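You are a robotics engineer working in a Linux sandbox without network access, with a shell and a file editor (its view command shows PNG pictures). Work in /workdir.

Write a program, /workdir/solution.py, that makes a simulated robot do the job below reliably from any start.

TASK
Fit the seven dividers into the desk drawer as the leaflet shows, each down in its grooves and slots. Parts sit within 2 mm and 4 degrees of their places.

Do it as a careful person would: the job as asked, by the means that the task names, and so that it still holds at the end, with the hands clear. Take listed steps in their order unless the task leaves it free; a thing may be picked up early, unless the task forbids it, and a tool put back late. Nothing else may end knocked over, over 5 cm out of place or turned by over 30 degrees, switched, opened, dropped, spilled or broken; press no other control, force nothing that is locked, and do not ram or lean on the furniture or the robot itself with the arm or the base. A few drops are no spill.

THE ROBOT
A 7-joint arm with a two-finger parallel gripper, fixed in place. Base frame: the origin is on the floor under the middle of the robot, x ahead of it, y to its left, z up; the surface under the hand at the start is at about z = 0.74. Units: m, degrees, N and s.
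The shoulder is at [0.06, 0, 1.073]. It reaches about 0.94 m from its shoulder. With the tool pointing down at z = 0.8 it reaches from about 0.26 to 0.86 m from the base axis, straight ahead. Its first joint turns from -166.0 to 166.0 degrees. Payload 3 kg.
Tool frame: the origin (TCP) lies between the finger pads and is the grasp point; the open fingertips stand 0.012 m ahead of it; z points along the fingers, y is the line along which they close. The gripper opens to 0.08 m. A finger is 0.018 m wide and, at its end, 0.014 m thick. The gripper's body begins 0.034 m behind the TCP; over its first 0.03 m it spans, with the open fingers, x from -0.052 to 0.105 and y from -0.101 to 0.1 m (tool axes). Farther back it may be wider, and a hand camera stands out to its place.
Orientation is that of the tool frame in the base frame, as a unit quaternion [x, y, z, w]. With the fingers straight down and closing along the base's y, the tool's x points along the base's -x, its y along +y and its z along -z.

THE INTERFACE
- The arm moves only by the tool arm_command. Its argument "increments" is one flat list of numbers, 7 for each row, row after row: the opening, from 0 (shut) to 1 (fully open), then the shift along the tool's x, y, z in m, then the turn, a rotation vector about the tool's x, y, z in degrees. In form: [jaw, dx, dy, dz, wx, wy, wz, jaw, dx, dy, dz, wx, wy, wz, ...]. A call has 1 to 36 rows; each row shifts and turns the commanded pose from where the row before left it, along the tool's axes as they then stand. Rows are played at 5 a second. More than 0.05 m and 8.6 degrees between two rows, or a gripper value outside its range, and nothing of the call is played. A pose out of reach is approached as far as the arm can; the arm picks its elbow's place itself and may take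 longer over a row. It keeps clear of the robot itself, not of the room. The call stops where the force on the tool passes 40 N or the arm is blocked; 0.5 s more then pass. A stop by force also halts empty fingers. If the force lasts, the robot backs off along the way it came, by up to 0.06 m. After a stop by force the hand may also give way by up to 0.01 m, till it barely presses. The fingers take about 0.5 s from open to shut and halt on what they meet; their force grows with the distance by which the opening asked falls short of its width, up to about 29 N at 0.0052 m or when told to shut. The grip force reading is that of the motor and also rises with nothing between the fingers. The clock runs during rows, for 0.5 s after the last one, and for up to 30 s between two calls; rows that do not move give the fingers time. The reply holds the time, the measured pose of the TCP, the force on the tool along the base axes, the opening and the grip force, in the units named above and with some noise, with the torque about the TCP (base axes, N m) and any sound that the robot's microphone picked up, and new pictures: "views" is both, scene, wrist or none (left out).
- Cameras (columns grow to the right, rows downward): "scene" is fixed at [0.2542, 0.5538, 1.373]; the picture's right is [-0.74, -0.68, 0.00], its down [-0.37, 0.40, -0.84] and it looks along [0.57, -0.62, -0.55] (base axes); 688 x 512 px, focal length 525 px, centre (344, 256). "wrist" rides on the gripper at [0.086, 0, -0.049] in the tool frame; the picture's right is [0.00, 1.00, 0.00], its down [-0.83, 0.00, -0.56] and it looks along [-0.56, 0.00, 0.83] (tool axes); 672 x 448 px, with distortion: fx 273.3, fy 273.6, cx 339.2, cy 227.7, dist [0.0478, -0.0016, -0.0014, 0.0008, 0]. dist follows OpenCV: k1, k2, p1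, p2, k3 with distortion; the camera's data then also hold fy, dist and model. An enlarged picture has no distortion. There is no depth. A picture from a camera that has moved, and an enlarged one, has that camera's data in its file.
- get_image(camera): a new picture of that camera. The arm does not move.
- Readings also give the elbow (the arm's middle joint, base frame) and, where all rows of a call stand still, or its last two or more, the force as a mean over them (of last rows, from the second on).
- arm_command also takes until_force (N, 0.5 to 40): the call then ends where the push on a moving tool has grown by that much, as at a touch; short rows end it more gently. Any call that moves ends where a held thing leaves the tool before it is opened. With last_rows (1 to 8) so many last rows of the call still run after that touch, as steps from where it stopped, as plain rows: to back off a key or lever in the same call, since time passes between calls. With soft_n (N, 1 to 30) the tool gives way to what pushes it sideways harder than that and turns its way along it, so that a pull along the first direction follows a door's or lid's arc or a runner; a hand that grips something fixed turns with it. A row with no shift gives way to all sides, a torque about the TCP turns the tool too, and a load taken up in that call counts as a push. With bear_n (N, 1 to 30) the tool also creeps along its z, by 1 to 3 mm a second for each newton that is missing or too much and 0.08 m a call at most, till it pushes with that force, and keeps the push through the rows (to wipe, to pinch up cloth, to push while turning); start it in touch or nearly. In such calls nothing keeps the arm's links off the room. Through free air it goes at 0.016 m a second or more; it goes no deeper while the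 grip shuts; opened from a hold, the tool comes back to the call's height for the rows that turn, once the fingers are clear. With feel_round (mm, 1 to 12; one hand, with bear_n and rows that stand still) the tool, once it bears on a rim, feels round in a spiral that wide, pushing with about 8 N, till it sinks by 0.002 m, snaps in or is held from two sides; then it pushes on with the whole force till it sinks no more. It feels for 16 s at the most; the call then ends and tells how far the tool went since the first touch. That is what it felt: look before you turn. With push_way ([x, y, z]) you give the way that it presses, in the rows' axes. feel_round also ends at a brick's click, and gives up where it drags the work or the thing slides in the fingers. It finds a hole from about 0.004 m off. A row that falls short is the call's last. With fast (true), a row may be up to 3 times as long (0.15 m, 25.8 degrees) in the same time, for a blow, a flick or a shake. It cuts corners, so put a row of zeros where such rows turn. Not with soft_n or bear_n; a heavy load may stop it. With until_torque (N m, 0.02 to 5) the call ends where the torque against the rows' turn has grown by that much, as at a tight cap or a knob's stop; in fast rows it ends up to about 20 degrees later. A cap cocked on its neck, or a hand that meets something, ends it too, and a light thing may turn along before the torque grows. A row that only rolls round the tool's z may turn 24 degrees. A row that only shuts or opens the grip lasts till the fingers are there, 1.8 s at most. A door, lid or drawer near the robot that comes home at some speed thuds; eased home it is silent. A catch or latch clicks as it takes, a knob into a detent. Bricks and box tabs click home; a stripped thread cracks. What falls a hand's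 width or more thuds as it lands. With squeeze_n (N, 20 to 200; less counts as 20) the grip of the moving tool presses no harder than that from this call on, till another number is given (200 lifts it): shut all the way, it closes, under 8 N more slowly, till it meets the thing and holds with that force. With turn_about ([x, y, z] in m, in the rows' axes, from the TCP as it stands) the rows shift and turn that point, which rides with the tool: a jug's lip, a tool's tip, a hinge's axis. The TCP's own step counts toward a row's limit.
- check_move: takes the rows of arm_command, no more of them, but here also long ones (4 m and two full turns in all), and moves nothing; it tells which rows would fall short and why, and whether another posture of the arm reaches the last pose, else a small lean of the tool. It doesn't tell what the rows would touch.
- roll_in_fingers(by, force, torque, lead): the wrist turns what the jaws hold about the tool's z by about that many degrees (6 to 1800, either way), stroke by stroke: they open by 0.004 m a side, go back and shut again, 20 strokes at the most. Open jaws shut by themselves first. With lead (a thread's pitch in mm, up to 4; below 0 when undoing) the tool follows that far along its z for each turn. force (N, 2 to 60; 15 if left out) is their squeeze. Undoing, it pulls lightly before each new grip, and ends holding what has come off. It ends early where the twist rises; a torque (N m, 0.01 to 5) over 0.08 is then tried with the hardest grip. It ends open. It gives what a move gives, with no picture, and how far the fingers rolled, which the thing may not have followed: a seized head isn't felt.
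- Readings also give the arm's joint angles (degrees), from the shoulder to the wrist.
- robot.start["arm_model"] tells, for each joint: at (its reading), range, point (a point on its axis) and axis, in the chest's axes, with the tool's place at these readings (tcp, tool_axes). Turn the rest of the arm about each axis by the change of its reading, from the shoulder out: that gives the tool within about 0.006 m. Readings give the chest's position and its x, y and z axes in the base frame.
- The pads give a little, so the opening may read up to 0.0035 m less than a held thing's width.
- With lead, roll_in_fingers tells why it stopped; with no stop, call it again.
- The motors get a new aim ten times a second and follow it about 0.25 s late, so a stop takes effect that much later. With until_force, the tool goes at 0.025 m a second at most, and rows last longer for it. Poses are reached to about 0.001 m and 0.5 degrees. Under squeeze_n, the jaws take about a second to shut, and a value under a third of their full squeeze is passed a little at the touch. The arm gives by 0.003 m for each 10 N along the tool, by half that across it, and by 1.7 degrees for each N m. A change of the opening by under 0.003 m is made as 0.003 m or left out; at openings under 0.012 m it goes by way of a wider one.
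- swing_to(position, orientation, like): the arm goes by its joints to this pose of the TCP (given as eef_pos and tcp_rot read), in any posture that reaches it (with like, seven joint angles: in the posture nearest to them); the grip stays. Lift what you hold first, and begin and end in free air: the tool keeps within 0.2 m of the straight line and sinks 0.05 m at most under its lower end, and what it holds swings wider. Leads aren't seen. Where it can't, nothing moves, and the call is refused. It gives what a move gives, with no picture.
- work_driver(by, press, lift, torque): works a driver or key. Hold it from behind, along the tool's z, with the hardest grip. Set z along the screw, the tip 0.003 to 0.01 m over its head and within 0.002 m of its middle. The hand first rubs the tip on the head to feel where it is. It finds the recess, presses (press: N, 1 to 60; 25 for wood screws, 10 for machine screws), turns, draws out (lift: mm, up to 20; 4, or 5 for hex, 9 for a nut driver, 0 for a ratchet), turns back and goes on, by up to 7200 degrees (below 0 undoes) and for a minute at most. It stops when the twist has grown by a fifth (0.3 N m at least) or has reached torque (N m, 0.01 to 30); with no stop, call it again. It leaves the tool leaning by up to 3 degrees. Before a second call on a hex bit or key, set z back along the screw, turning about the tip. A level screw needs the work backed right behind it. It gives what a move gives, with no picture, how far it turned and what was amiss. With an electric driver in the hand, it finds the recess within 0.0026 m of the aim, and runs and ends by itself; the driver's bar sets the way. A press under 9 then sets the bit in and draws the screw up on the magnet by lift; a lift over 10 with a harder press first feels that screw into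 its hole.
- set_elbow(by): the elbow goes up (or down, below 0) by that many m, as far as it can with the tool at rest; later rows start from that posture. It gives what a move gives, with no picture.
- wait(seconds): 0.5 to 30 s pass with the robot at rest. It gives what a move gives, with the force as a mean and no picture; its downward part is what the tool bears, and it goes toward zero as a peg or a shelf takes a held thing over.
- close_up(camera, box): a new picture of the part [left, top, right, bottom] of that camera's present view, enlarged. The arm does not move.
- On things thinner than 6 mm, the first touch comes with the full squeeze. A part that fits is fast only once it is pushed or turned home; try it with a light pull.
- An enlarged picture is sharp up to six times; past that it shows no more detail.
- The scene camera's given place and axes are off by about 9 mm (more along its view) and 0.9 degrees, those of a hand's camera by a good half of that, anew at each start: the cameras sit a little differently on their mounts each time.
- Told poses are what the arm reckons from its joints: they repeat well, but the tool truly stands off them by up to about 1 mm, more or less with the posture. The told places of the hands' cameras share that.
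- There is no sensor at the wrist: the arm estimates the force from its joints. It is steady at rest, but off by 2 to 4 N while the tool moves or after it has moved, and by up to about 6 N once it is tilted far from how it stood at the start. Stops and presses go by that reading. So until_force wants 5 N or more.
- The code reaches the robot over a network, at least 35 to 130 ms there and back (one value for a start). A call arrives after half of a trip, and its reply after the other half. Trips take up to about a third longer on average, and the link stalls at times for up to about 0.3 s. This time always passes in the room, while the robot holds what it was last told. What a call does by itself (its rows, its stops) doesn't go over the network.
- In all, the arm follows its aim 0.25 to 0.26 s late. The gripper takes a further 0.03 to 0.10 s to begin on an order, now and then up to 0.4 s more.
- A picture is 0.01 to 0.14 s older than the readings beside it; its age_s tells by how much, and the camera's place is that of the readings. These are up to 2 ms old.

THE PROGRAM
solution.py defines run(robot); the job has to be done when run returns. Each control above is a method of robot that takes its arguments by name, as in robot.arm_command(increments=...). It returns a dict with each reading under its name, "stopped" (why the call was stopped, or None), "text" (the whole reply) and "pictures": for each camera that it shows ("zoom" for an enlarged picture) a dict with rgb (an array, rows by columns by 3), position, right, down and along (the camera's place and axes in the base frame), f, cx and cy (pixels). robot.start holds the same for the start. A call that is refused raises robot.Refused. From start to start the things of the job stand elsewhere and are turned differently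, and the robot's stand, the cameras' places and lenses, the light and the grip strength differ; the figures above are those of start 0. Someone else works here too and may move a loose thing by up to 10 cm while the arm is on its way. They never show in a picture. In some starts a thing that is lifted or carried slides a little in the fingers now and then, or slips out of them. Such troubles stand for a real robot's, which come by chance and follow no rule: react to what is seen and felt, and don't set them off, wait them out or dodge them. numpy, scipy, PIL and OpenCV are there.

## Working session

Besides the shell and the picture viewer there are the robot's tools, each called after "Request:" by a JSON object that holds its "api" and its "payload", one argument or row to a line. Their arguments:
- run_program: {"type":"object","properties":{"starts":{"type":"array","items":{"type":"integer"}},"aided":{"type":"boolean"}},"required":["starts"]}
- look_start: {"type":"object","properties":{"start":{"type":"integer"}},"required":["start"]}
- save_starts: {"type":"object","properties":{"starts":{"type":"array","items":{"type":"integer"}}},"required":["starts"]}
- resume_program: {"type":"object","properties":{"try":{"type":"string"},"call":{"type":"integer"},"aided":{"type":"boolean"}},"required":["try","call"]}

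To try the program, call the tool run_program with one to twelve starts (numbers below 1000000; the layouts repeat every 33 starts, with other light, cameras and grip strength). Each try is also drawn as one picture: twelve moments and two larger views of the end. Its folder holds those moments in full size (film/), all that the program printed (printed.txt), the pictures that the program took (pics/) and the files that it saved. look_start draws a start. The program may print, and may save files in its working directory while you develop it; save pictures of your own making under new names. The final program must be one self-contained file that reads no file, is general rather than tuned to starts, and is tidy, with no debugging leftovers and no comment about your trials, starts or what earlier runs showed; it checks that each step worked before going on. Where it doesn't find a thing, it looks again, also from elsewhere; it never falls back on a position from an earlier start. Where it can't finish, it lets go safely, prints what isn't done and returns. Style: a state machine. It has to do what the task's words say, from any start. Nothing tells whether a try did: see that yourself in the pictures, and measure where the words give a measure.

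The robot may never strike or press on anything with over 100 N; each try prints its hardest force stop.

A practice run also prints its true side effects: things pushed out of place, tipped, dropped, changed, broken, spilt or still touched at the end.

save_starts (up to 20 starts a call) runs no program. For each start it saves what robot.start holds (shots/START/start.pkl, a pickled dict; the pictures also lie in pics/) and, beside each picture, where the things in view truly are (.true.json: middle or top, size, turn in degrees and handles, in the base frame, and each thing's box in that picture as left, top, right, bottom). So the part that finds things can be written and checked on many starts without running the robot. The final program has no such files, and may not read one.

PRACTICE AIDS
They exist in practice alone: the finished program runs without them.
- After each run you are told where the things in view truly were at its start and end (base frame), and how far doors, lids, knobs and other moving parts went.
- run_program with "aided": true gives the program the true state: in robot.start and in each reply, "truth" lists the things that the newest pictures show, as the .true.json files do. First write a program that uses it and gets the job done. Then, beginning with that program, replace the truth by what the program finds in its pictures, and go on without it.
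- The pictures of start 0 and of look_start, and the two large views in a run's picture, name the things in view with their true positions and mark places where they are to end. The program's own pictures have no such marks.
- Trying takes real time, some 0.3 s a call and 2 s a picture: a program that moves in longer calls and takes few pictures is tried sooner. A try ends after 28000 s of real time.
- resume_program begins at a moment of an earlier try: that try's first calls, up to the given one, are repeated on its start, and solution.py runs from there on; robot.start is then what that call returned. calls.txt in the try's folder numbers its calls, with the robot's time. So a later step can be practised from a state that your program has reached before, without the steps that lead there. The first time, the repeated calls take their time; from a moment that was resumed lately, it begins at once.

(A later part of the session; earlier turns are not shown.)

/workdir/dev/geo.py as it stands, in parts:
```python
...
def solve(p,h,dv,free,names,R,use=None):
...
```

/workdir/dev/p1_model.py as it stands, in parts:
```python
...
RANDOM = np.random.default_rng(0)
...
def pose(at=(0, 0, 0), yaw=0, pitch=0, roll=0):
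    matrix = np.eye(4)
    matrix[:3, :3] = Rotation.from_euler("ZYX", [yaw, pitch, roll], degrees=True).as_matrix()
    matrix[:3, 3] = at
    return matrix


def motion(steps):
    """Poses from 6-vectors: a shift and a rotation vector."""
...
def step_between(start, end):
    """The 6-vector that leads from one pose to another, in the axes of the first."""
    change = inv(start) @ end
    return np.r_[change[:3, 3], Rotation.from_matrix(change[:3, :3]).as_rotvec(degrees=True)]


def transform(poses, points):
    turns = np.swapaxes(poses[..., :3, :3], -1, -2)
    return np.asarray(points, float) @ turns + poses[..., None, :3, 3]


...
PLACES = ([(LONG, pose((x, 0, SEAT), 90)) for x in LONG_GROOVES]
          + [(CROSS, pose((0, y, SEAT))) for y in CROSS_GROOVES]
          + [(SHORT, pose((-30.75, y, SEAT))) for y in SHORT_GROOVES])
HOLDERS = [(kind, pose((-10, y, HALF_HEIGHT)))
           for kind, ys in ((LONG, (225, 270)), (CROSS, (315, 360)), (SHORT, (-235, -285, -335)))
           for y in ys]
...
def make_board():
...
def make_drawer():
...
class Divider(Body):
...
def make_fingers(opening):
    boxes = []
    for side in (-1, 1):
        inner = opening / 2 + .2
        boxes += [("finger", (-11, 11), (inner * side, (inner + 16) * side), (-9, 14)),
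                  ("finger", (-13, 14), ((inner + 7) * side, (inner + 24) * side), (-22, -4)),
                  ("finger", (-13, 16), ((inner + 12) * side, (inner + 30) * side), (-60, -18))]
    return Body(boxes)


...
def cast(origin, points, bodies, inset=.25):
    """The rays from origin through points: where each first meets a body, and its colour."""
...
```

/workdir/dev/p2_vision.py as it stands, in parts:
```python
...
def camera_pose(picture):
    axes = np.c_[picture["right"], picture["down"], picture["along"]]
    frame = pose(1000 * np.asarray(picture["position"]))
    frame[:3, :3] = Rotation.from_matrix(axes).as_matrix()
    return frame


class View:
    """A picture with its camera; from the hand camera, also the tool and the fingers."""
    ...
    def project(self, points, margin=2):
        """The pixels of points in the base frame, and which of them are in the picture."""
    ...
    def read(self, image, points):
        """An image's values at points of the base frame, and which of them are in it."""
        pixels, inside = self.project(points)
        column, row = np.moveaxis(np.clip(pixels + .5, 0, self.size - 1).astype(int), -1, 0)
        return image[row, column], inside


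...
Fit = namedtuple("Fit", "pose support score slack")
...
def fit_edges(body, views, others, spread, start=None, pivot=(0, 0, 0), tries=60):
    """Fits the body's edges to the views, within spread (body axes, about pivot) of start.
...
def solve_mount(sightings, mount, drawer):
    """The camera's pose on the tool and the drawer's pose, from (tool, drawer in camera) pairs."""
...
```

```bash
cd /workdir; cat dev/p2_vision.py; cat dev/t_coarse.py; cat dev/explore_head.py
```

```text
# ---------------------------------------------------------------------------------- seeing

def camera_pose(picture):
    axes = np.c_[picture["right"], picture["down"], picture["along"]]
    frame = pose(1000 * np.asarray(picture["position"]))
    frame[:3, :3] = Rotation.from_matrix(axes).as_matrix()
    return frame


class View:
    """A picture with its camera; from the hand camera, also the tool and the fingers."""

    def __init__(self, picture, tool=None, opening=80):
        self.camera = camera_pose(picture)
        self.focal = np.array([picture["f"], picture.get("fy", picture["f"])])
        self.centre = np.array([picture["cx"], picture["cy"]])
        self.distortion = np.array(picture.get("dist", np.zeros(5)))
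        self.rgb = np.asarray(picture["rgb"], np.float32)
        self.size = np.array(self.rgb.shape[1::-1])
        self.tone = cv2.GaussianBlur((self.rgb / 255) ** .7, (0, 0), .6)
        self.tool, self.fingers = tool, []
        if tool is not None:
            self.fingers = [make_fingers(opening)]
            self.fingers[0].pose = tool

    def project(self, points, margin=2):
        """The pixels of points in the base frame, and which of them are in the picture."""
        local = (points - self.camera[:3, 3]) @ self.camera[:3, :3]
        depth = np.maximum(local[..., 2], 1)
        x, y = local[..., 0] / depth, local[..., 1] / depth
        k1, k2, p1, p2, _ = self.distortion
        r2 = np.minimum(x * x + y * y, 4)
        gain = 1 + r2 * (k1 + k2 * r2) + 2 * (p1 * y + p2 * x)
        pixels = np.stack([x * gain + p2 * r2, y * gain + p1 * r2], -1) * self.focal + self.centre
        inside = ((pixels > margin) & (pixels < self.size - 1 - margin)).all(-1)
        return pixels, inside & (local[..., 2] > 15) & (r2 < 4)

    def colours(self, blur):
        red, green, blue = np.log(cv2.GaussianBlur(self.rgb, (0, 0), blur) + 10).transpose(2, 0, 1)
        return np.dstack([(red + green + blue) / 3, red - green, green - blue])

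    def free_pixels(self):
        """A mask of the pixels that the fingers leave free."""
        mask = np.ones(self.rgb.shape[:2], np.uint8)
        for fingers in self.fingers:
            for box in fingers.boxes:
                pixels, _ = self.project(transform(fingers.pose, list(product(*box))))
                cv2.fillConvexPoly(mask, cv2.convexHull(pixels.astype(np.int32)), 0)
        return mask.astype(bool)

    def read(self, image, points):
        """An image's values at points of the base frame, and which of them are in it."""
        pixels, inside = self.project(points)
        column, row = np.moveaxis(np.clip(pixels + .5, 0, self.size - 1).astype(int), -1, 0)
        return image[row, column], inside


def climb(score, poses, spread, rounds, brood=24):
    """Improves each pose by random steps in its own axes; returns them, the best first."""
    index = np.arange(len(poses))
    for scale in np.geomspace(1, .1, rounds):
        steps = RANDOM.normal(size=(len(poses), brood, 6)) * spread * scale
        steps[:, 0] = 0
        trials = poses[:, None] @ motion(steps)
        scores = score(trials.reshape(-1, 4, 4)).reshape(len(poses), brood)
        poses, best = trials[index, scores.argmax(1)], scores.max(1)
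    order = np.argsort(-best)
    return poses[order], best[order]


def colour_matcher(views, bodies, frame, eyes, pitch):
    """A score for poses of the kit: how well its colours, as seen from eyes, match the views."""
    weights, parts = np.array([.4, 1.5, 1], np.float32), []
    grid = np.array(list(product(np.arange(-215, 200, pitch), np.arange(-440, 441, pitch), [-15])))
    grid = transform(frame, grid + RANDOM.uniform(-.4, .4, grid.shape) * (pitch, pitch, 0))
    for view, eye in zip(views, eyes):
        reach, expected = cast(eye, grid, bodies, inset=0)
        expected[np.isinf(reach)] = COLOURS["table"]
        points = transform(inv(frame), eye + (grid - eye) * np.minimum(reach, 1)[:, None])
        blur = .25 * pitch * view.focal[0] / norm(view.camera[:3, 3] - frame[:3, 3])
        image = np.dstack([view.colours(max(blur, 1)) * weights, view.free_pixels()])
        parts.append((view, image, points, expected * weights))

    def score(poses):
        total = weight = 0
        for view, image, points, expected in parts:
            values, inside = view.read(image, transform(poses, points))
            used = (inside * values[..., 3])[..., None]
            count = used.sum(1, keepdims=True) + 1e-6
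            a, b = [used * (x - (used * x).sum(1, keepdims=True) / count)
                    for x in (values[..., :3], expected)]
            match = (a * b).sum((1, 2)) / np.sqrt((a * a).sum((1, 2)) * (b * b).sum((1, 2)) + 1e-6)
            share = count[:, 0, 0] / len(points)
            total, weight = total + match * share, weight + share
        return total / (weight + .25)
    return score


def search_kit(views, bodies, frame):
    """The pose of the kit by its colours, anywhere within reach, and the match (up to 1)."""
    above = transform(frame, [(-300, 0, 700)] * len(views))
    score = colour_matcher(views, bodies, frame, above, 48)
    radius, bearing, turn = np.array(list(product(
        np.arange(400, 901, 45), np.radians(np.arange(-130, 131, 4)), np.arange(-72, 73, 12)))).T
    poses = motion(np.c_[radius * np.cos(bearing), radius * np.sin(bearing), BOARD_TOP + 0 * turn,
                         0 * turn, 0 * turn, np.degrees(bearing) + turn])
    scores = np.concatenate([score(part) for part in np.array_split(poses, 10)])
    poses, _ = climb(score, poses[np.argsort(-scores)[:40]], (25, 25, 0, 0, 0, 6), 6)
    distinct = []
    for candidate in poses:
        if all(norm(step_between(other, candidate) / (60, 60, 1, 1, 1, 12)) > 1
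               for other in distinct):
            distinct.append(candidate)
    return max((match_kit(views, bodies, frame, start) for start in distinct[:4]),
               key=lambda result: result[1])


def match_kit(views, bodies, frame, start):
    """Refines a pose of the kit by its colours; the bodies stand as they do at frame."""
    for pitch, spread in ((20, (20, 20, 0, 0, 0, 4)), (12, (6, 6, 0, 0, 0, 1))):
        eyes = transform(frame @ inv(start), [view.camera[:3, 3] for view in views])
        score = colour_matcher(views, bodies, frame, eyes, pitch)
        (start,), (match,) = climb(score, start[None], spread, 10, brood=30)
    return start, match


Fit = namedtuple("Fit", "pose support score slack")
Samples = namedtuple("Samples", "slopes weights peaks strengths")
PROFILE_STEP = .5


def sample_edges(body, frame, pivot, view, others, reach):
    """For each visible edge point of the body, the picture's edges across it."""
    points = transform(frame, body.points)
    pixels, inside = view.project(points, margin=3)
    along = view.project(points + .1 * body.directions @ frame[:3, :3].T)[0] - pixels
    eye = view.camera[:3, 3]
    stretch = norm(along, axis=1) * norm(points - eye, axis=1) / (.1 * view.focal[0])
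    chosen = np.flatnonzero(inside & (stretch > .2))
    kept, body.pose = body.pose, frame
    chosen = chosen[cast(eye, points[chosen], [body, *others, *view.fingers])[0] > 1]
    body.pose = kept
    if not len(chosen):
        return None
    pixels, along = pixels[chosen], along[chosen] / norm(along[chosen], axis=1)[:, None]
    across = along[:, ::-1] * (1, -1)
    nudged = frame @ pivot @ motion(.01 * np.eye(6)) @ inv(pivot)
    slopes = ((view.project(transform(nudged, body.points[chosen]))[0] - pixels) * across).sum(2).T

    offsets = np.arange(-reach - 1, reach + 1.01, PROFILE_STEP)
    profile = 0
    for side in (-1, 0, 1):
        spots = (pixels + side * along)[:, None] + offsets[:, None] * across[:, None]
        profile = profile + cv2.remap(view.tone, spots.astype(np.float32), None, cv2.INTER_CUBIC,
                                      borderMode=cv2.BORDER_REPLICATE) / 3
    gradient = norm(profile[:, 2:] - profile[:, :-2], axis=2)
    before, here, after = gradient[:, :-2], gradient[:, 1:-1], gradient[:, 2:]
    offsets = offsets[2:-2]
    exact = offsets + PROFILE_STEP * .5 * (before - after) / np.minimum(before - 2 * here + after,
                                                                        -1e-9)
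    is_peak = (here > before) & (here >= after) & (here > .012)
    is_peak &= here > .3 * cv2.dilate(here, np.ones((1, 11), np.uint8))
    columns = np.arange(len(offsets))
    left = np.maximum.accumulate(np.where(is_peak, columns, -999), axis=1)
    right = np.minimum.accumulate(np.where(is_peak, columns, 999)[:, ::-1], axis=1)[:, ::-1]
    closest = np.clip(np.where(columns - left <= right - columns, left, right), 0, columns[-1])
    strengths = np.where(is_peak, np.minimum(here / .04, 1), 0)

    # The points of one edge share its bias, so that a long edge counts less than their number.
    numbers = body.edge_numbers[chosen]
    weights = 1 / (.09 + .006 * np.bincount(numbers)[numbers])
    return Samples(slopes / .01, weights,
                   np.take_along_axis(np.where(is_peak, exact, 99), closest, 1),
                   np.take_along_axis(strengths, closest, 1))


def fit_edges(body, views, others, spread, start=None, pivot=(0, 0, 0), tries=60):
    """Fits the body's edges to the views, within spread (body axes, about pivot) of start.

    The support is the share of the visible edges that the pictures confirm, the score their
    amount, and the slack the uncertainty that is left along each axis.
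    """
    start = body.pose if start is None else start
    pivot, spread = pose(pivot), np.maximum(spread, 1e-3)
    prior, total = np.diag(spread ** -2.), np.zeros(6)
    stages = [(20, tries, (4, 3, 2, 1.5, 1, .7, .7))] * (tries > 0)
    for reach, count, widths in stages + [(4, 1, (1, .7, .7)), (3, 1, (.7, .5, .5))]:
        frame = start @ pivot @ motion(total) @ inv(pivot)
        found = [sample_edges(body, frame, pivot, view, others, reach) for view in views]
        found = [samples for samples in found if samples is not None]
        if not found:
            return Fit(start, 0, 0, spread)
        slopes, weights, peaks, strengths = map(np.concatenate, zip(*found))
        squares = (slopes[:, :, None] * slopes[:, None]).reshape(-1, 36)
        steps = RANDOM.normal(size=(count, 6)) * spread * RANDOM.uniform(.3, 1.3, (count, 1))
        steps[0] = 0
        rows = np.arange(len(slopes))
        for width in widths:
            shifts = steps @ slopes.T
            columns = (np.clip(shifts + reach, 0, 2 * reach) / PROFILE_STEP + .5).astype(int)
            errors = peaks[rows, columns] - shifts
            pull = weights * strengths[rows, columns]
            scores = (pull * np.exp(-errors ** 2)).sum(1)
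            pull = pull / (1 + (errors / width) ** 2) ** 2
            stiffness = (pull @ squares).reshape(-1, 6, 6) + prior
            force = (pull * errors) @ slopes - (steps + total) @ prior
            steps += np.linalg.solve(stiffness, force[..., None])[..., 0]
        best = np.argmax(scores - 2 * (((steps + total) / spread) ** 2).sum(1))
        total = total + steps[best]
    return Fit(start @ pivot @ motion(total) @ inv(pivot), scores[best] / weights.sum(),
               scores[best], np.sqrt(np.diag(inv(stiffness[best]))))


def solve_mount(sightings, mount, drawer):
    """The camera's pose on the tool and the drawer's pose, from (tool, drawer in camera) pairs."""
    def residuals(x):
        new_mount, new_drawer = mount @ motion(x[:6]), drawer @ motion(x[6:])
        errors = [step_between(new_drawer, tool @ new_mount @ seen) / (.5, .5, .5, .1, .1, .1)
                  for tool, seen in sightings]
        return np.concatenate(errors + [x[:6] / (4, 4, 4, .5, .5, .5), new_drawer[2, :2] / 1e-3,
                                        [(new_drawer[2, 3] - BOARD_TOP) / 2]])
    x = least_squares(residuals, np.zeros(12), loss="soft_l1", f_scale=2).x
    return mount @ motion(x[:6]), drawer @ motion(x[6:])


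import pickle,json,time,sys
exec(open('dev/p1_model.py').read()+open('dev/p2_vision.py').read())
np.set_printoptions(precision=2,suppress=True,linewidth=200)
bodies=[make_board(),make_drawer()]+[Divider(*h) for h in HOLDERS]
F=pose((700,0,755))
for b in bodies: b.pose=F@getattr(b,'holder',np.eye(4))
Ms=[]
for s in range(36):
    d=pickle.load(open(f'shots/{s}/start.pkl','rb')); t=json.load(open(f'shots/{s}/pics/000_scene.true.json'))['things']
    L=[x for x in t if x['name']=='long divider'][0]
    T=pose(np.array(L['centre'])*1000,L['yaw'])@inv(HOLDERS[0][1])
    tool=pose(np.array(d['eef_pos'])*1000); tool[:3,:3]=Rotation.from_quat(d['tcp_rot']).as_matrix()
    views=[View(d['pictures']['scene']),View(d['pictures']['wrist'],tool)]
    Ms.append(step_between(np.eye(4),inv(tool)@views[1].camera))
    t0=time.time(); P,m=search_kit(views,bodies,F)
    print(s,step_between(T,P)[[0,1,5]],round(m,2),round(time.time()-t0,1),end=' | ' if s%2==0 else '\n',flush=True)
print(np.mean(Ms,0),np.std(Ms,0))
import numpy as np, pickle
from scipy.spatial.transform import Rotation as Rot

def down(yaw, pitch=0):
    return Rot.from_euler('z', yaw, degrees=True)*Rot.from_euler('y', pitch, degrees=True)*Rot.from_quat([0,1,0,0])

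class A:
    def __init__(s, robot):
        s.r=robot; s.last=robot.start; s.jaw=1.0; s.log=[]
        s.p=np.array(s.last['eef_pos']); s.R=Rot.from_quat(s.last['tcp_rot'])
    def go(s,p,R,jaw=None,still=2,step=0.04,**kw):
        if jaw is not None: s.jaw=jaw
        p=np.array(p,float)
        p0=s.p; R0=s.R
        rv=(R0.inv()*R).as_rotvec()
        n=int(max(1,np.ceil(np.linalg.norm(p-p0)/step),np.ceil(np.degrees(np.linalg.norm(rv))/8)))
        rows=[]
        for i in range(n):
            Ri=R0*Rot.from_rotvec(rv*i/n)
            rows+= [s.jaw,*Ri.inv().apply((p-p0)/n),*np.degrees(rv/n)]
        rows+=[s.jaw,0,0,0,0,0,0]*still
        s.last=s.r.arm_command(increments=[float(x) for x in rows],**kw)
        s.p=p; s.R=R
        e=np.array(s.last['eef_pos'])-p; er=np.degrees((Rot.from_quat(s.last['tcp_rot'])*R.inv()).as_rotvec())
        print('go',np.round(p,4),'err',np.round(e*1000,1),np.round(er,2),s.last['stopped'],s.last['contact_force'],s.last['torque'],s.last['width'],s.last['grip_force'])
        if s.last['stopped']:
            print(s.last['text'])
            s.p=np.array(s.last['eef_pos']); s.R=Rot.from_quat(s.last['tcp_rot'])
        return s.last
    def snap(s,name,cam='wrist',box=None):
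        r=s.r.get_image(camera=cam) if box is None else s.r.close_up(camera=cam,box=box)
        s.log.append((name,r))
        if box is None and cam=='wrist': s.pic=r['pictures']['wrist']
        return r
    def zoom(s,name,P,w=112):
        c=s.pic; d=np.array(P)-c['position']
        x,y,z=d@c['right'],d@c['down'],d@c['along']
        k=1+0.0478*(x*x+y*y)/z/z
        u=c['cx']+c['f']*x/z*k; v=c['cy']+c['f']*y/z*k
        u=np.clip(u,w/2,672-w/2); v=np.clip(v,w/3,448-w/3)
        return s.snap(name,'wrist',[int(u-w/2),int(v-w/3),int(u+w/2),int(v+w/3)])
```

View /workdir/start0/pics/000_scene.png

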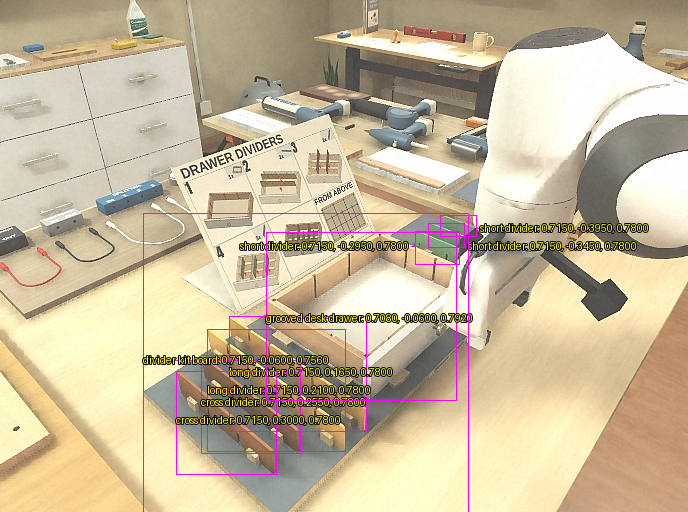

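```bash
cd /workdir; ls runs/007_start0 runs/007_start0/pics runs/006_start3/pics | head -100; cat runs/007_start0/printed.txt | head -80; python3 -c "
import pickle
for f in ['runs/003_start3','runs/006_start3','runs/007_start0']:
    L=pickle.load(open(f+'/log.pkl','rb'))
    print(f,[n for n,r in L])
n,r=L[0]
print({k:(v if k!='pictures' else None) for k,v in r.items()})
print({k:(v if k!='rgb' else v.shape) for k,v in r['pictures']['wrist'].items()})
"
```

```text
runs/006_start3/pics:
000_scene.json
000_scene.png
000_wrist.json
000_wrist.png
002_wrist.json
002_wrist.png
006_wrist.json
006_wrist.png
008_wrist.json
008_wrist.png
009_zoom.json
009_zoom.png
013_wrist.json
013_wrist.png
027_wrist.json
027_wrist.png
030_wrist.json
030_wrist.png
033_wrist.json
033_wrist.png
036_wrist.json
036_wrist.png
039_wrist.json
039_wrist.png
040_zoom.json
040_zoom.png
044_wrist.json
044_wrist.png
057_wrist.json
057_wrist.png
061_wrist.json
061_wrist.png
063_wrist.json
063_wrist.png
067_wrist.json
067_wrist.png
069_wrist.json
069_wrist.png
070_zoom.json
070_zoom.png
074_wrist.json
074_wrist.png
088_wrist.json
088_wrist.png
091_wrist.json
091_wrist.png
094_wrist.json
094_wrist.png
097_wrist.json
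097_wrist.png
100_wrist.json
100_wrist.png
101_zoom.json
101_zoom.png
104_wrist.json
104_wrist.png
118_wrist.json
118_wrist.png
121_wrist.json
121_wrist.png
123_wrist.json
123_wrist.png
127_wrist.json
127_wrist.png
129_wrist.json
129_wrist.png
130_zoom.json
130_zoom.png
134_wrist.json
134_wrist.png
146_wrist.json
146_wrist.png
150_wrist.json
150_wrist.png
152_wrist.json
152_wrist.png
155_wrist.json
155_wrist.png
158_wrist.json
158_wrist.png
159_zoom.json
159_zoom.png
162_wrist.json
162_wrist.png
174_wrist.json
174_wrist.png
178_wrist.json
178_wrist.png
180_wrist.json
180_wrist.png
184_wrist.json
184_wrist.png
186_wrist.json
186_wrist.png
187_zoom.json
187_zoom.png
190_wrist.json
190_wrist.png
202_wrist.json
runs/003_start3 ['leafscene', 'leaf', 'leafzoom', 'top', 'topzoom', 'L', 'R', 'Rside', 'mid-90', 'mid0', 'mid90', 'Lside']
runs/006_start3 ['0_above', '0_grip', '0_lift', '0_liftz', '0_hover', '0_down', '0_after', '1_above', '1_grip', '1_lift', '1_liftz', '1_hover', '1_down', '1_after', '2_above', '2_grip', '2_lift', '2_liftz', '2_hover', '2_down', '2_after', '3_above', '3_grip', '3_lift', '3_liftz', '3_hover', '3_down', '3_after', '4_above', '4_grip', '4_lift', '4_liftz', '4_hover', '4_down', '4_after', '5_above', '5_grip', '5_lift', '5_liftz', '5_hover', '5_down', '5_after', '6_above', '6_grip', '6_lift', '6_liftz', '6_hover', '6_down', '6_after', 'end']
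runs/007_start0 ['0_grip', '0_hover', '1_grip', '1_hover', '2_grip', '2_hover', '3_grip', '3_hover', '4_grip', '4_hover', '5_grip', '5_hover', '6_grip', '6_hover', 'end']
{'stopped': None, 'text': "t: 6.9\neef_pos: [0.7147, 0.1654, 0.7976]\ntcp_rot: [0.0, 1.0, 0.0, 0.001]\ncontact_force: [-0.2, -1.1, 2.1]\nmean force: [-0.34, -0.98, 2.15]\ntorque: [0.18, -0.05, 0.14]\nwidth: 0.004\ngrip_force: 29.1\njoint angles: [15.1, 43.4, -1.0, 96.6, 1.0, 39.9, 13.6]\nelbow: [0.3281, 0.071, 1.2459]\njoints allow a turn about the tool's z of: [130.0, -250.0]\nchest position: [-0.0001, 0.0001, 1.0731]\nchest axes: [[1.0, 0.0, 0.0], [0.0, 1.0, 0.0], [0.0, 0.0, 1.0]]", 't': 6.9, 'eef_pos': [0.7147, 0.1654, 0.7976], 'tcp_rot': [0.0, 1.0, 0.0, 0.001], 'contact_force': [-0.2, -1.1, 2.1], 'mean force': [-0.34, -0.98, 2.15], 'torque': [0.18, -0.05, 0.14], 'width': 0.004, 'grip_force': 29.1, 'joint angles': [15.1, 43.4, -1.0, 96.6, 1.0, 39.9, 13.6], 'elbow': [0.3281, 0.071, 1.2459], "joints allow a turn about the tool's z of": [130.0, -250.0], 'chest position': [-0.0001, 0.0001, 1.0731], 'chest axes': [[1.0, 0.0, 0.0], [0.0, 1.0, 0.0], [0.0, 0.0, 1.0]], 'truth': [{'name': 'long divider', 'centre': [0.715, 0.165, 0.78], 'size': [0.307, 0.004, 0.05], 'yaw': 0.0, 'tilt': 0, 'foot_top_z': [0.755, 0.805]}, {'name': 'long divider', 'centre': [0.715, 0.21, 0.78], 'size': [0.307, 0.004, 0.05], 'yaw': 0.0, 'tilt': 0, 'foot_top_z': [0.755, 0.805]}, {'name': 'cross divider', 'centre': [0.715, 0.255, 0.78], 'size': [0.217, 0.004, 0.05], 'yaw': 0.0, 'tilt': 0, 'foot_top_z': [0.755, 0.805]}, {'name': 'cross divider', 'centre': [0.715, 0.3, 0.78], 'size': [0.217, 0.004, 0.05], 'yaw': 0.0, 'tilt': 0, 'foot_top_z': [0.755, 0.805]}, {'name': 'short divider', 'centre': [0.715, -0.295, 0.78], 'size': [0.156, 0.004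, 0.05], 'yaw': 0.0, 'tilt': 0, 'foot_top_z': [0.755, 0.805]}, {'name': 'short divider', 'centre': [0.715, -0.345, 0.78], 'size': [0.156, 0.004, 0.05], 'yaw': 0.0, 'tilt': 0, 'foot_top_z': [0.755, 0.805]}, {'name': 'short divider', 'centre': [0.715, -0.395, 0.78], 'size': [0.156, 0.004, 0.05], 'yaw': 0.0, 'tilt': 0, 'foot_top_z': [0.755, 0.805]}, {'name': 'grooved desk drawer', 'centre': [0.708, -0.06, 0.792], 'size': [0.348, 0.269, 0.074], 'yaw': -90.0, 'tilt': 0, 'foot_top_z': [0.755, 0.829]}, {'name': 'divider kit board', 'centre': [0.715, -0.06, 0.756], 'size': [0.8, 0.32, 0.033], 'yaw': -90.0, 'tilt': 0, 'foot_top_z': [0.74, 0.773]}, {'name': 'divider leaflet', 'centre': [1.016, -0.102, 0.873], 'size': [0.42, 0.193, 0.265], 'yaw': -90.0, 'tilt': 0, 'foot_top_z': [0.74, 1.005]}], 'pictures': None}
{'position': array([0.6293, 0.1651, 0.8463]), 'right': array([ 4.e-04,  1.e+00, -6.e-04]), 'down': array([ 0.8257, -0.    ,  0.5642]), 'along': array([ 5.641e-01, -7.000e-04, -8.257e-01]), 'f': 273.3, 'cx': 339.2, 'cy': 227.7, 'fy': 273.6, 'dist': array([ 0.0478, -0.0016, -0.0014,  0.0008,  0.    ]), 'model': 'radial', 'age_s': 0.023, 'rgb': (448, 672, 3)}
```

```bash
cd /workdir; cat > dev/lib.py <<'EOF'
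import pickle,json,time,sys
exec(open('/workdir/dev/p1_model.py').read()+open('/workdir/dev/p2_vision.py').read())
np.set_printoptions(precision=2,suppress=True,linewidth=200)
MOUNT=motion([85.9,.1,-49.1,-26.79,-26.8,87.08])
def tool_of(r):
    t=camera_pose(r['pictures']['wrist'])@inv(MOUNT)
    return t
def truth_pose(x):
    return pose(np.array(x['centre'])*1000,x['yaw'])
def overlay(view,bodies,name,scale=2,crop=None,boxes=(),others=()):
    im=cv2.resize(view.rgb.astype(np.uint8),None,fx=scale,fy=scale,interpolation=cv2.INTER_CUBIC)
    eye=view.camera[:3,3]
    cols=[(255,0,0),(0,0,255),(0,200,0),(255,0,255)]
    for i,b in enumerate(bodies):
        P=transform(b.pose,b.points); px,ins=view.project(P)
        vis=ins&(cast(eye,P,[*bodies,*others,*view.fingers])[0]>1)
        for p in px[vis]:
            cv2.circle(im,tuple(np.round(((p+.5)*scale-.5)*16).astype(int)),12,cols[i%4],-1,cv2.LINE_AA,4)
    for b in boxes:
        for box in b.boxes:
            c=np.array(list(product(*box))); px,_=view.project(transform(b.pose,c))
            for i in range(8):
                for j in range(i):
                    if (c[i]!=c[j]).sum()==1:
                        cv2.line(im,tuple(((px[i]+.5)*scale).astype(int)),tuple(((px[j]+.5)*scale).astype(int)),(0,255,255),1)
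    if crop is not None:
        l,t,r,bo=np.array(crop)*scale; im=im[t:bo,l:r]
    if name: cv2.imwrite(name,im[...,::-1])
    return im
EOF
cat > dev/t_fit.py <<'EOF'
exec(open('/workdir/dev/lib.py').read())
L=pickle.load(open('runs/003_start3/log.pkl','rb'))
board,drawer=make_board(),make_drawer()
divs=[Divider(*h) for h in HOLDERS]
F=pose((675,-10,755))
board.pose=F; drawer.pose=F
for d in divs: d.pose=F@d.holder
S=[]
for n,r in L:
    if 'wrist' not in r['pictures']: continue
    tool=tool_of(r); v=View(r['pictures']['wrist'],tool)
    t0=time.time()
    f=fit_edges(drawer,[v],[board,*divs],np.array([8,8,4,.7,.7,1.5]),start=F@motion([6,-5,0,0,0,1]))
    print(n,step_between(np.eye(4),tool)[:3],step_between(F,f.pose),round(f.support,2),round(f.score),f.slack,round(time.time()-t0,2))
    if f.score>300: S.append((tool,inv(v.camera)@f.pose))
    drawer.pose=f.pose
    overlay(v,[drawer],f'pics/fit_{n}.png',boxes=v.fingers,others=divs)
    drawer.pose=F
m,d=solve_mount(S,MOUNT,F)
print(step_between(MOUNT,m),step_between(F,d))
EOF
python3 dev/t_fit.py
```

```text
leaf [ 615.55   -9.66 1000.47] [-0.06 -1.26 -2.72 -0.26 -0.05 -0.  ] 0.87 3407 [0.03 0.04 0.04 0.04 0.02 0.02] 0.08
top [ 665.61   -9.57 1000.02] [-1.32 -6.37 -1.95 -0.35 -0.03  0.16] 0.52 2771 [0.03 0.05 0.09 0.05 0.05 0.01] 0.07
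L [665.85 280.22 950.53] [-0.81 -0.58 -1.19 -0.09 -0.19  0.06] 0.78 1545 [0.06 0.17 0.16 0.08 0.06 0.04] 0.03
R [ 662.47 -300.76  949.05] [-2.28 -1.64 -3.11 -0.4   0.01  0.27] 0.84 1615 [0.06 0.16 0.15 0.08 0.05 0.03] 0.03
Rside [ 666.05 -259.75  930.22] [ 3.07 -8.48  5.46  1.18 -0.64  0.04] 0.61 527 [0.12 0.14 0.38 0.14 0.22 0.02] 0.02
mid-90 [664.14  -9.72 929.73] [-0.83  2.08 -3.1  -0.15  0.37  0.04] 0.87 3423 [0.02 0.03 0.03 0.02 0.04 0.01] 0.05
mid0 [665.34  -9.65 929.71] [ -0.71 -12.66  -2.65  -0.2   -0.12   0.03] 0.42 1950 [0.02 0.07 0.03 0.04 0.02 0.01] 0.05
mid90 [665.32  -9.85 929.29] [ 2.17 -0.68 -2.7   0.17 -0.33  0.04] 0.89 3514 [0.02 0.02 0.03 0.02 0.04 0.01] 0.06
Lside [666.   190.45 930.19] [ 2.28 -0.48 -3.19  0.21 -0.28  0.05] 0.84 1546 [0.06 0.04 0.11 0.05 0.06 0.02] 0.02
[ 0.35  2.77 -2.09  0.03  0.24  0.12] [ 0.69 -0.12  0.58  0.04 -0.04  0.09]
```

View /workdir/pics/fit_mid0.png

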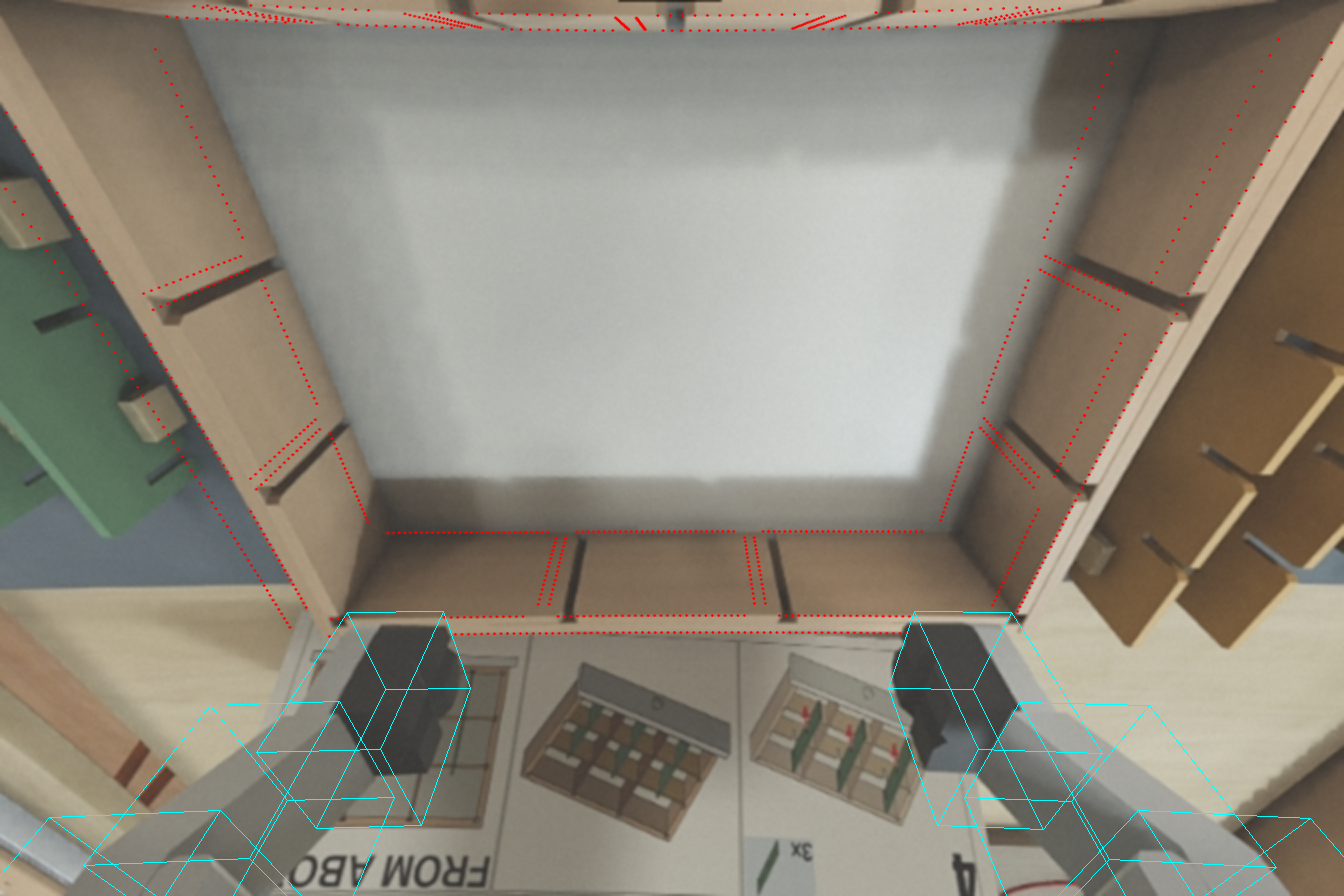

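View /workdir/pics/fit_mid90.png

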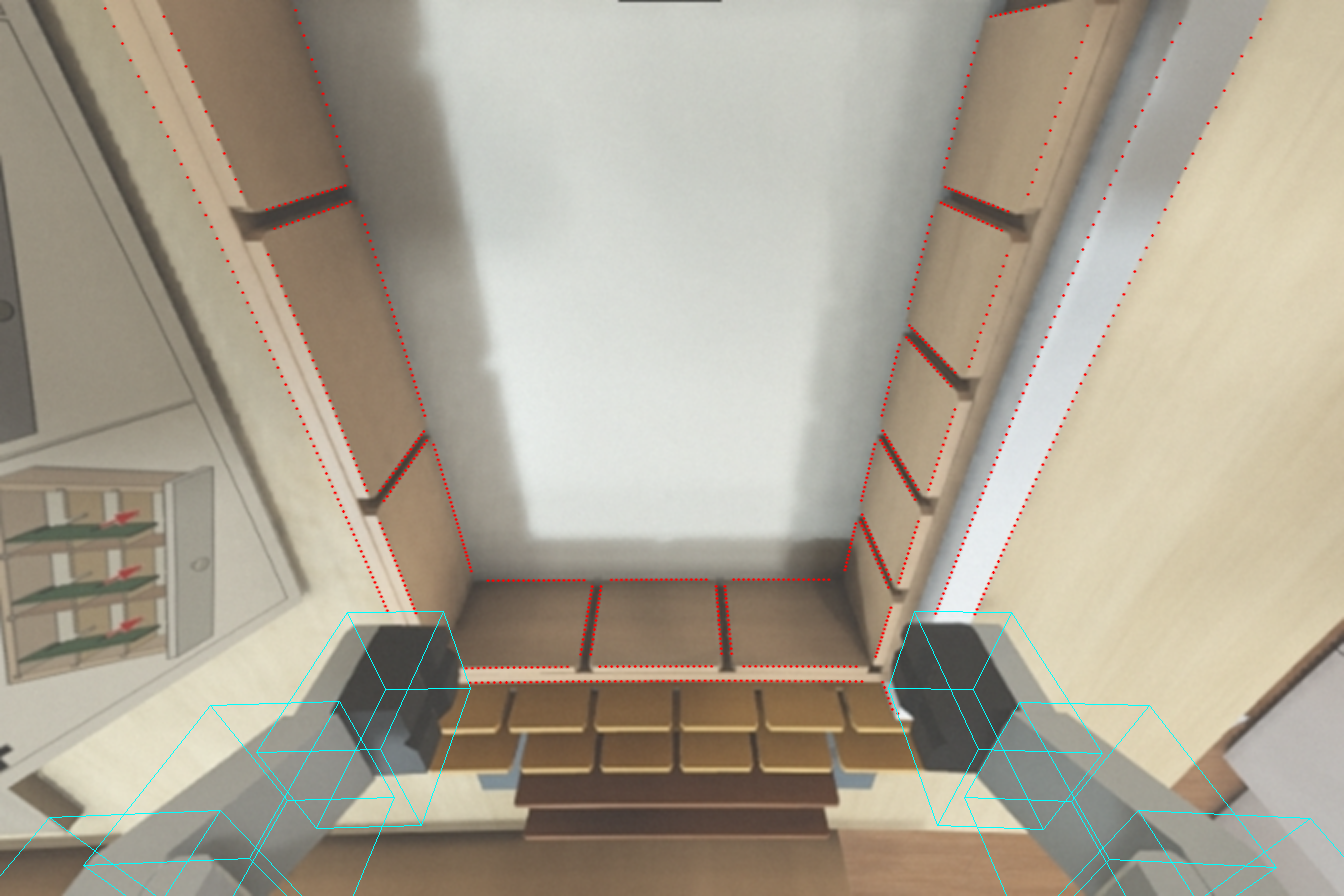

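```bash
cd /workdir; python3 - <<'EOF'
s=open('dev/p2_vision.py').read()
a=s.index('Fit = namedtuple'); b=s.index('def solve_mount')
new='''Fit = namedtuple("Fit", "pose support score slack")
Samples = namedtuple("Samples", "slopes weights peaks strengths")
PROFILE_STEP = .5


def sample_edges(body, frame, pivot, view, others, reach, most):
    """For visible edge points of the body, the picture's edges within reach pixels across them."""
    points = transform(frame, body.points)
    pixels, inside = view.project(points, margin=4)
    along = view.project(points + .1 * body.directions @ frame[:3, :3].T)[0] - pixels
    eye = view.camera[:3, 3]
    stretch = norm(along, axis=1) * norm(points - eye, axis=1) / (.1 * view.focal[0])
    chosen = np.flatnonzero(inside & (stretch > .2))
    kept, body.pose = body.pose, frame
    chosen = chosen[cast(eye, points[chosen], [body, *others, *view.fingers])[0] > 1]
    body.pose = kept
    if not len(chosen):
        return None

    # The points of one edge share its bias, so that a long edge counts less than their number.
    numbers, stride = body.edge_numbers[chosen], 1 + len(chosen) // most
    weights = (stride / (.09 + .006 * np.bincount(numbers)[numbers]))[::stride]
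    chosen = chosen[::stride]
    pixels, along = pixels[chosen], along[chosen] / norm(along[chosen], axis=1)[:, None]
    across = along[:, ::-1] * (1, -1)
    nudged = frame @ pivot @ motion(.01 * np.eye(6)) @ inv(pivot)
    slopes = ((view.project(transform(nudged, body.points[chosen]))[0] - pixels) * across).sum(2).T

    offsets = np.arange(-reach - 1, reach + 1.01, PROFILE_STEP)
    profile = 0
    for side in (-1, 0, 1):
        spots = (pixels + side * along)[:, None] + offsets[:, None] * across[:, None]
        profile = profile + cv2.remap(view.tone, spots.astype(np.float32), None, cv2.INTER_CUBIC,
                                      borderMode=cv2.BORDER_REPLICATE) / 3
    gradient = norm(profile[:, 2:] - profile[:, :-2], axis=2)
    before, here, after = gradient[:, :-2], gradient[:, 1:-1], gradient[:, 2:]
    bend = np.minimum(before - 2 * here + after, -1e-9)
    exact = offsets[2:-2] + PROFILE_STEP * .5 * (before - after) / bend
    is_peak = (here > before) & (here >= after) & (here > .012)
    is_peak &= here > .3 * cv2.dilate(here, np.ones((1, 11), np.uint8))
    columns = np.arange(here.shape[1])
    left = np.maximum.accumulate(np.where(is_peak, columns, -999), axis=1)
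    right = np.minimum.accumulate(np.where(is_peak, columns, 999)[:, ::-1], axis=1)[:, ::-1]
    closest = np.clip(np.where(columns - left <= right - columns, left, right), 0, columns[-1])
    strengths = np.where(is_peak, np.minimum(here / .04, 1), 0)
    return Samples(slopes / .01, weights,
                   np.take_along_axis(np.where(is_peak, exact, 999), closest, 1),
                   np.take_along_axis(strengths, closest, 1))


def fit_edges(body, views, others, spread, start=None, pivot=(0, 0, 0), tries=200):
    """Fits the body's edges to the views, within spread (body axes, about pivot) of start.

    The support is the share of the visible edges that the pictures confirm, the score their
    amount, and the slack the uncertainty that is left along each axis.
    """
    start = body.pose if start is None else start
    pivot, spread = pose(pivot), np.maximum(spread, 1e-3)
    prior, total = np.diag(spread ** -2.), np.zeros(6)
    wide = (6, 4, 3, 2, 1.5, 1, .7, .7)
    stages = [(40, 300, tries, 1, wide), (16, 300, tries // 4, .4, wide)] * (tries > 0)
    stages += [(4, 3000, 1, 0, (1, .7, .7)), (3, 3000, 1, 0, (.7, .5, .5))]
    for reach, most, count, scatter, widths in stages:
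        frame = start @ pivot @ motion(total) @ inv(pivot)
        found = [sample_edges(body, frame, pivot, view, others, reach, most) for view in views]
        found = [samples for samples in found if samples is not None]
        if not found:
            return Fit(start, 0, 0, spread)
        slopes, weights, peaks, strengths = map(np.concatenate, zip(*found))
        squares = (slopes[:, :, None] * slopes[:, None]).reshape(-1, 36)
        steps = RANDOM.normal(size=(count, 6)) * spread * scatter
        steps *= RANDOM.uniform(.2, 1.3, (count, 6))
        steps[0] = 0
        rows = np.arange(len(slopes))
        for width in widths:
            shifts = steps @ slopes.T
            columns = (np.clip(shifts + reach, 0, 2 * reach) / PROFILE_STEP + .5).astype(int)
            errors = peaks[rows, columns] - shifts
            pull = weights * strengths[rows, columns]
            scores = (pull * np.exp(-errors ** 2)).sum(1)
            pull = pull / (1 + (errors / width) ** 2) ** 2
            stiffness = (pull @ squares).reshape(-1, 6, 6) + prior
            force = (pull * errors) @ slopes - (steps + total) @ prior
            steps += np.linalg.solve(stiffness, force[..., None])[..., 0]
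        best = np.argmax(scores - 2 * (((steps + total) / spread) ** 2).sum(1))
        total = total + steps[best]
    return Fit(start @ pivot @ motion(total) @ inv(pivot), scores[best] / weights.sum(),
               scores[best], np.sqrt(np.diag(inv(stiffness[best]))))


'''
open('dev/p2_vision.py','w').write(s[:a]+new+s[b:])
s=open('dev/p1_model.py').read()
s=s.replace('(inner * side, (inner + 16) * side), (-9, 14))','(inner * side, (inner + 19) * side), (-9, 14))').replace('((inner + 7) * side, (inner + 24) * side)','((inner + 7) * side, (inner + 27) * side)').replace('(inner + 30)','(inner + 33)')
open('dev/p1_model.py','w').write(s)
EOF
cat > dev/t_fit.py <<'EOF'
exec(open('/workdir/dev/lib.py').read())
L=pickle.load(open('runs/003_start3/log.pkl','rb'))
board,drawer=make_board(),make_drawer()
divs=[Divider(*h) for h in HOLDERS]
F=pose((675,-10,755))
board.pose=F; drawer.pose=F
for d in divs: d.pose=F@d.holder
S=[]
for n,r in L:
    if 'wrist' not in r['pictures']: continue
    tool=tool_of(r); v=View(r['pictures']['wrist'],tool)
    t0=time.time(); sup=[]
    for i in range(10):
        f=fit_edges(drawer,[v],[board,*divs],np.array([8,8,4,.7,.7,1.5]),start=F@motion(RANDOM.normal(size=6)*[6,6,0,0,0,1]))
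        sup.append(f.support)
    print(n,step_between(F,f.pose),np.array(sup),round(f.score),f.slack,round(time.time()-t0,2))
    if f.score>300: S.append((tool,inv(v.camera)@f.pose))
m,d=solve_mount(S,MOUNT,F)
print(step_between(MOUNT,m),step_between(F,d))
for t,s in S: print(step_between(d,t@m@s))
pickle.dump(m,open('dev/mount3.pkl','wb'))
EOF
python3 dev/t_fit.py
cat > dev/t_fit2.py <<'EOF'
exec(open('/workdir/dev/lib.py').read())
L=pickle.load(open('runs/006_start3/log.pkl','rb'))
M=pickle.load(open('dev/mount3.pkl','rb'))
board,drawer=make_board(),make_drawer()
divs=[Divider(*h) for h in HOLDERS]
F=pose((675,-10,755))
board.pose=F; drawer.pose=F
for d in divs: d.pose=F@d.holder
for n,r in L[:-1]:
    if 'wrist' not in r['pictures']: continue
    k=int(n[0]); st=n[2:]; d=divs[k]
    tool=tool_of(r); v=View(r['pictures']['wrist'],tool,r['width']*1000); v.camera=tool@M
    oth=[board,drawer]+[x for x in divs if x is not d]
    if st=='above':
        f=fit_edges(d,[v],oth,np.array([6,3,.3,1,.1,1]))
        print(n,'%.0f'%(r['width']*1000),step_between(d.pose,f.pose),round(f.support,2),round(f.score),f.slack)
        d.pose=f.pose
    elif st=='grip':
        grasp=inv(tool)@d.pose
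    if st in('grip','lift','hover','down'):
        piv=transform(inv(grasp),[(0,0,3)])[0]
        f=fit_edges(d,[v],oth,np.array([3,1,3,.3,3,.5]),start=tool@grasp,pivot=piv)
        d.pose=f.pose
        print(n,step_between(pose(pitch=180),inv(tool)@f.pose) if 0 else step_between(tool@pose(pitch=180),f.pose),round(f.support,2),round(f.score),f.slack)
    if st in('hover','down','after'):
        g=fit_edges(drawer,[v],[board]+divs,np.array([3,3,2,.3,.3,.7]))
        drawer.pose=g.pose
        print('      drawer',step_between(F,g.pose),round(g.support,2),round(g.score),g.slack,'rel',step_between(g.pose@PLACES[k][1],d.pose))
    if st=='after':
        f=fit_edges(d,[v],oth,np.array([2,1,3,1,2,.3]),start=drawer.pose@PLACES[k][1])
        d.pose=f.pose
        print(n,step_between(drawer.pose@PLACES[k][1],f.pose),round(f.support,2),round(f.score),f.slack)
    overlay(v,[d,drawer],f'pics/fit_{n}.png',boxes=v.fingers,others=oth)
EOF
python3 dev/t_fit2.py
```

```text
leaf [-0.06 -1.26 -2.72 -0.26 -0.06 -0.  ] [0.87 0.87 0.87 0.87 0.87 0.87 0.87 0.87 0.87 0.87] 3402 [0.03 0.04 0.04 0.04 0.02 0.02] 0.52
top [-1.33 -1.36 -1.88 -0.25 -0.07  0.13] [0.85 0.85 0.85 0.85 0.85 0.85 0.85 0.85 0.85 0.85] 4481 [0.02 0.03 0.05 0.03 0.03 0.01] 0.63
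L [-0.82 -0.53 -1.19 -0.07 -0.19  0.05] [0.78 0.78 0.78 0.78 0.78 0.78 0.78 0.78 0.78 0.78] 1492 [0.06 0.18 0.16 0.09 0.06 0.04] 0.35
R [-2.29 -1.71 -3.07 -0.42  0.01  0.29] [0.84 0.84 0.84 0.84 0.84 0.84 0.84 0.84 0.84 0.84] 1556 [0.06 0.17 0.15 0.08 0.06 0.03] 0.35
Rside [ 3.15  1.39  0.96 -0.58 -0.7   0.08] [0.9  0.9  0.9  0.9  0.9  0.9  0.9  0.9  0.89 0.9 ] 313 [1.21 0.14 1.76 0.14 0.46 0.04] 0.19
mid-90 [-0.83  2.09 -3.1  -0.15  0.38  0.04] [0.87 0.87 0.87 0.87 0.87 0.87 0.87 0.87 0.87 0.87] 3407 [0.02 0.03 0.03 0.02 0.04 0.01] 0.52
mid0 [-0.76 -0.86 -2.68 -0.24 -0.12  0.06] [0.86 0.86 0.86 0.86 0.86 0.86 0.86 0.86 0.86 0.86] 3927 [0.01 0.03 0.02 0.02 0.02 0.01] 0.55
mid90 [ 2.16 -0.67 -2.73  0.18 -0.34  0.04] [0.89 0.89 0.89 0.89 0.89 0.89 0.89 0.89 0.89 0.89] 3532 [0.02 0.02 0.03 0.02 0.04 0.01] 0.5
Lside [ 2.28 -0.48 -3.19  0.21 -0.3   0.05] [0.85 0.85 0.84 0.85 0.85 0.85 0.85 0.84 0.85 0.85] 1540 [0.06 0.04 0.11 0.05 0.06 0.02] 0.33
[ 0.32  3.24 -1.59  0.12  0.21  0.12] [ 0.83  0.45  0.29 -0.01 -0.01  0.07]
[-0.23 -0.06  0.08 -0.01  0.07 -0.02]
[-0.07 -0.2   0.02 -0.01  0.06 -0.01]
[ 0.22  0.4  -0.5   0.17 -0.06 -0.09]
[-0.57 -0.8   0.03 -0.17  0.13  0.15]
[ 3.54 -0.41  4.19 -0.45 -0.94  0.03]
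[-0.31  0.31 -0.38 -0.02  0.14 -0.02]
[-0.27  0.02 -0.02  0.02  0.    0.  ]
[ 0.    0.21 -0.1   0.08 -0.08 -0.01]
[ 0.18  0.4  -0.16  0.11 -0.04 -0.01]Traceback (most recent call last):
  File "/workdir/dev/t_fit2.py", line 12, in <module>
    tool=tool_of(r); v=View(r['pictures']['wrist'],tool,r['width']*1000); v.camera=tool@M
                                                        ~^^^^^^^^^
KeyError: 'width'
```

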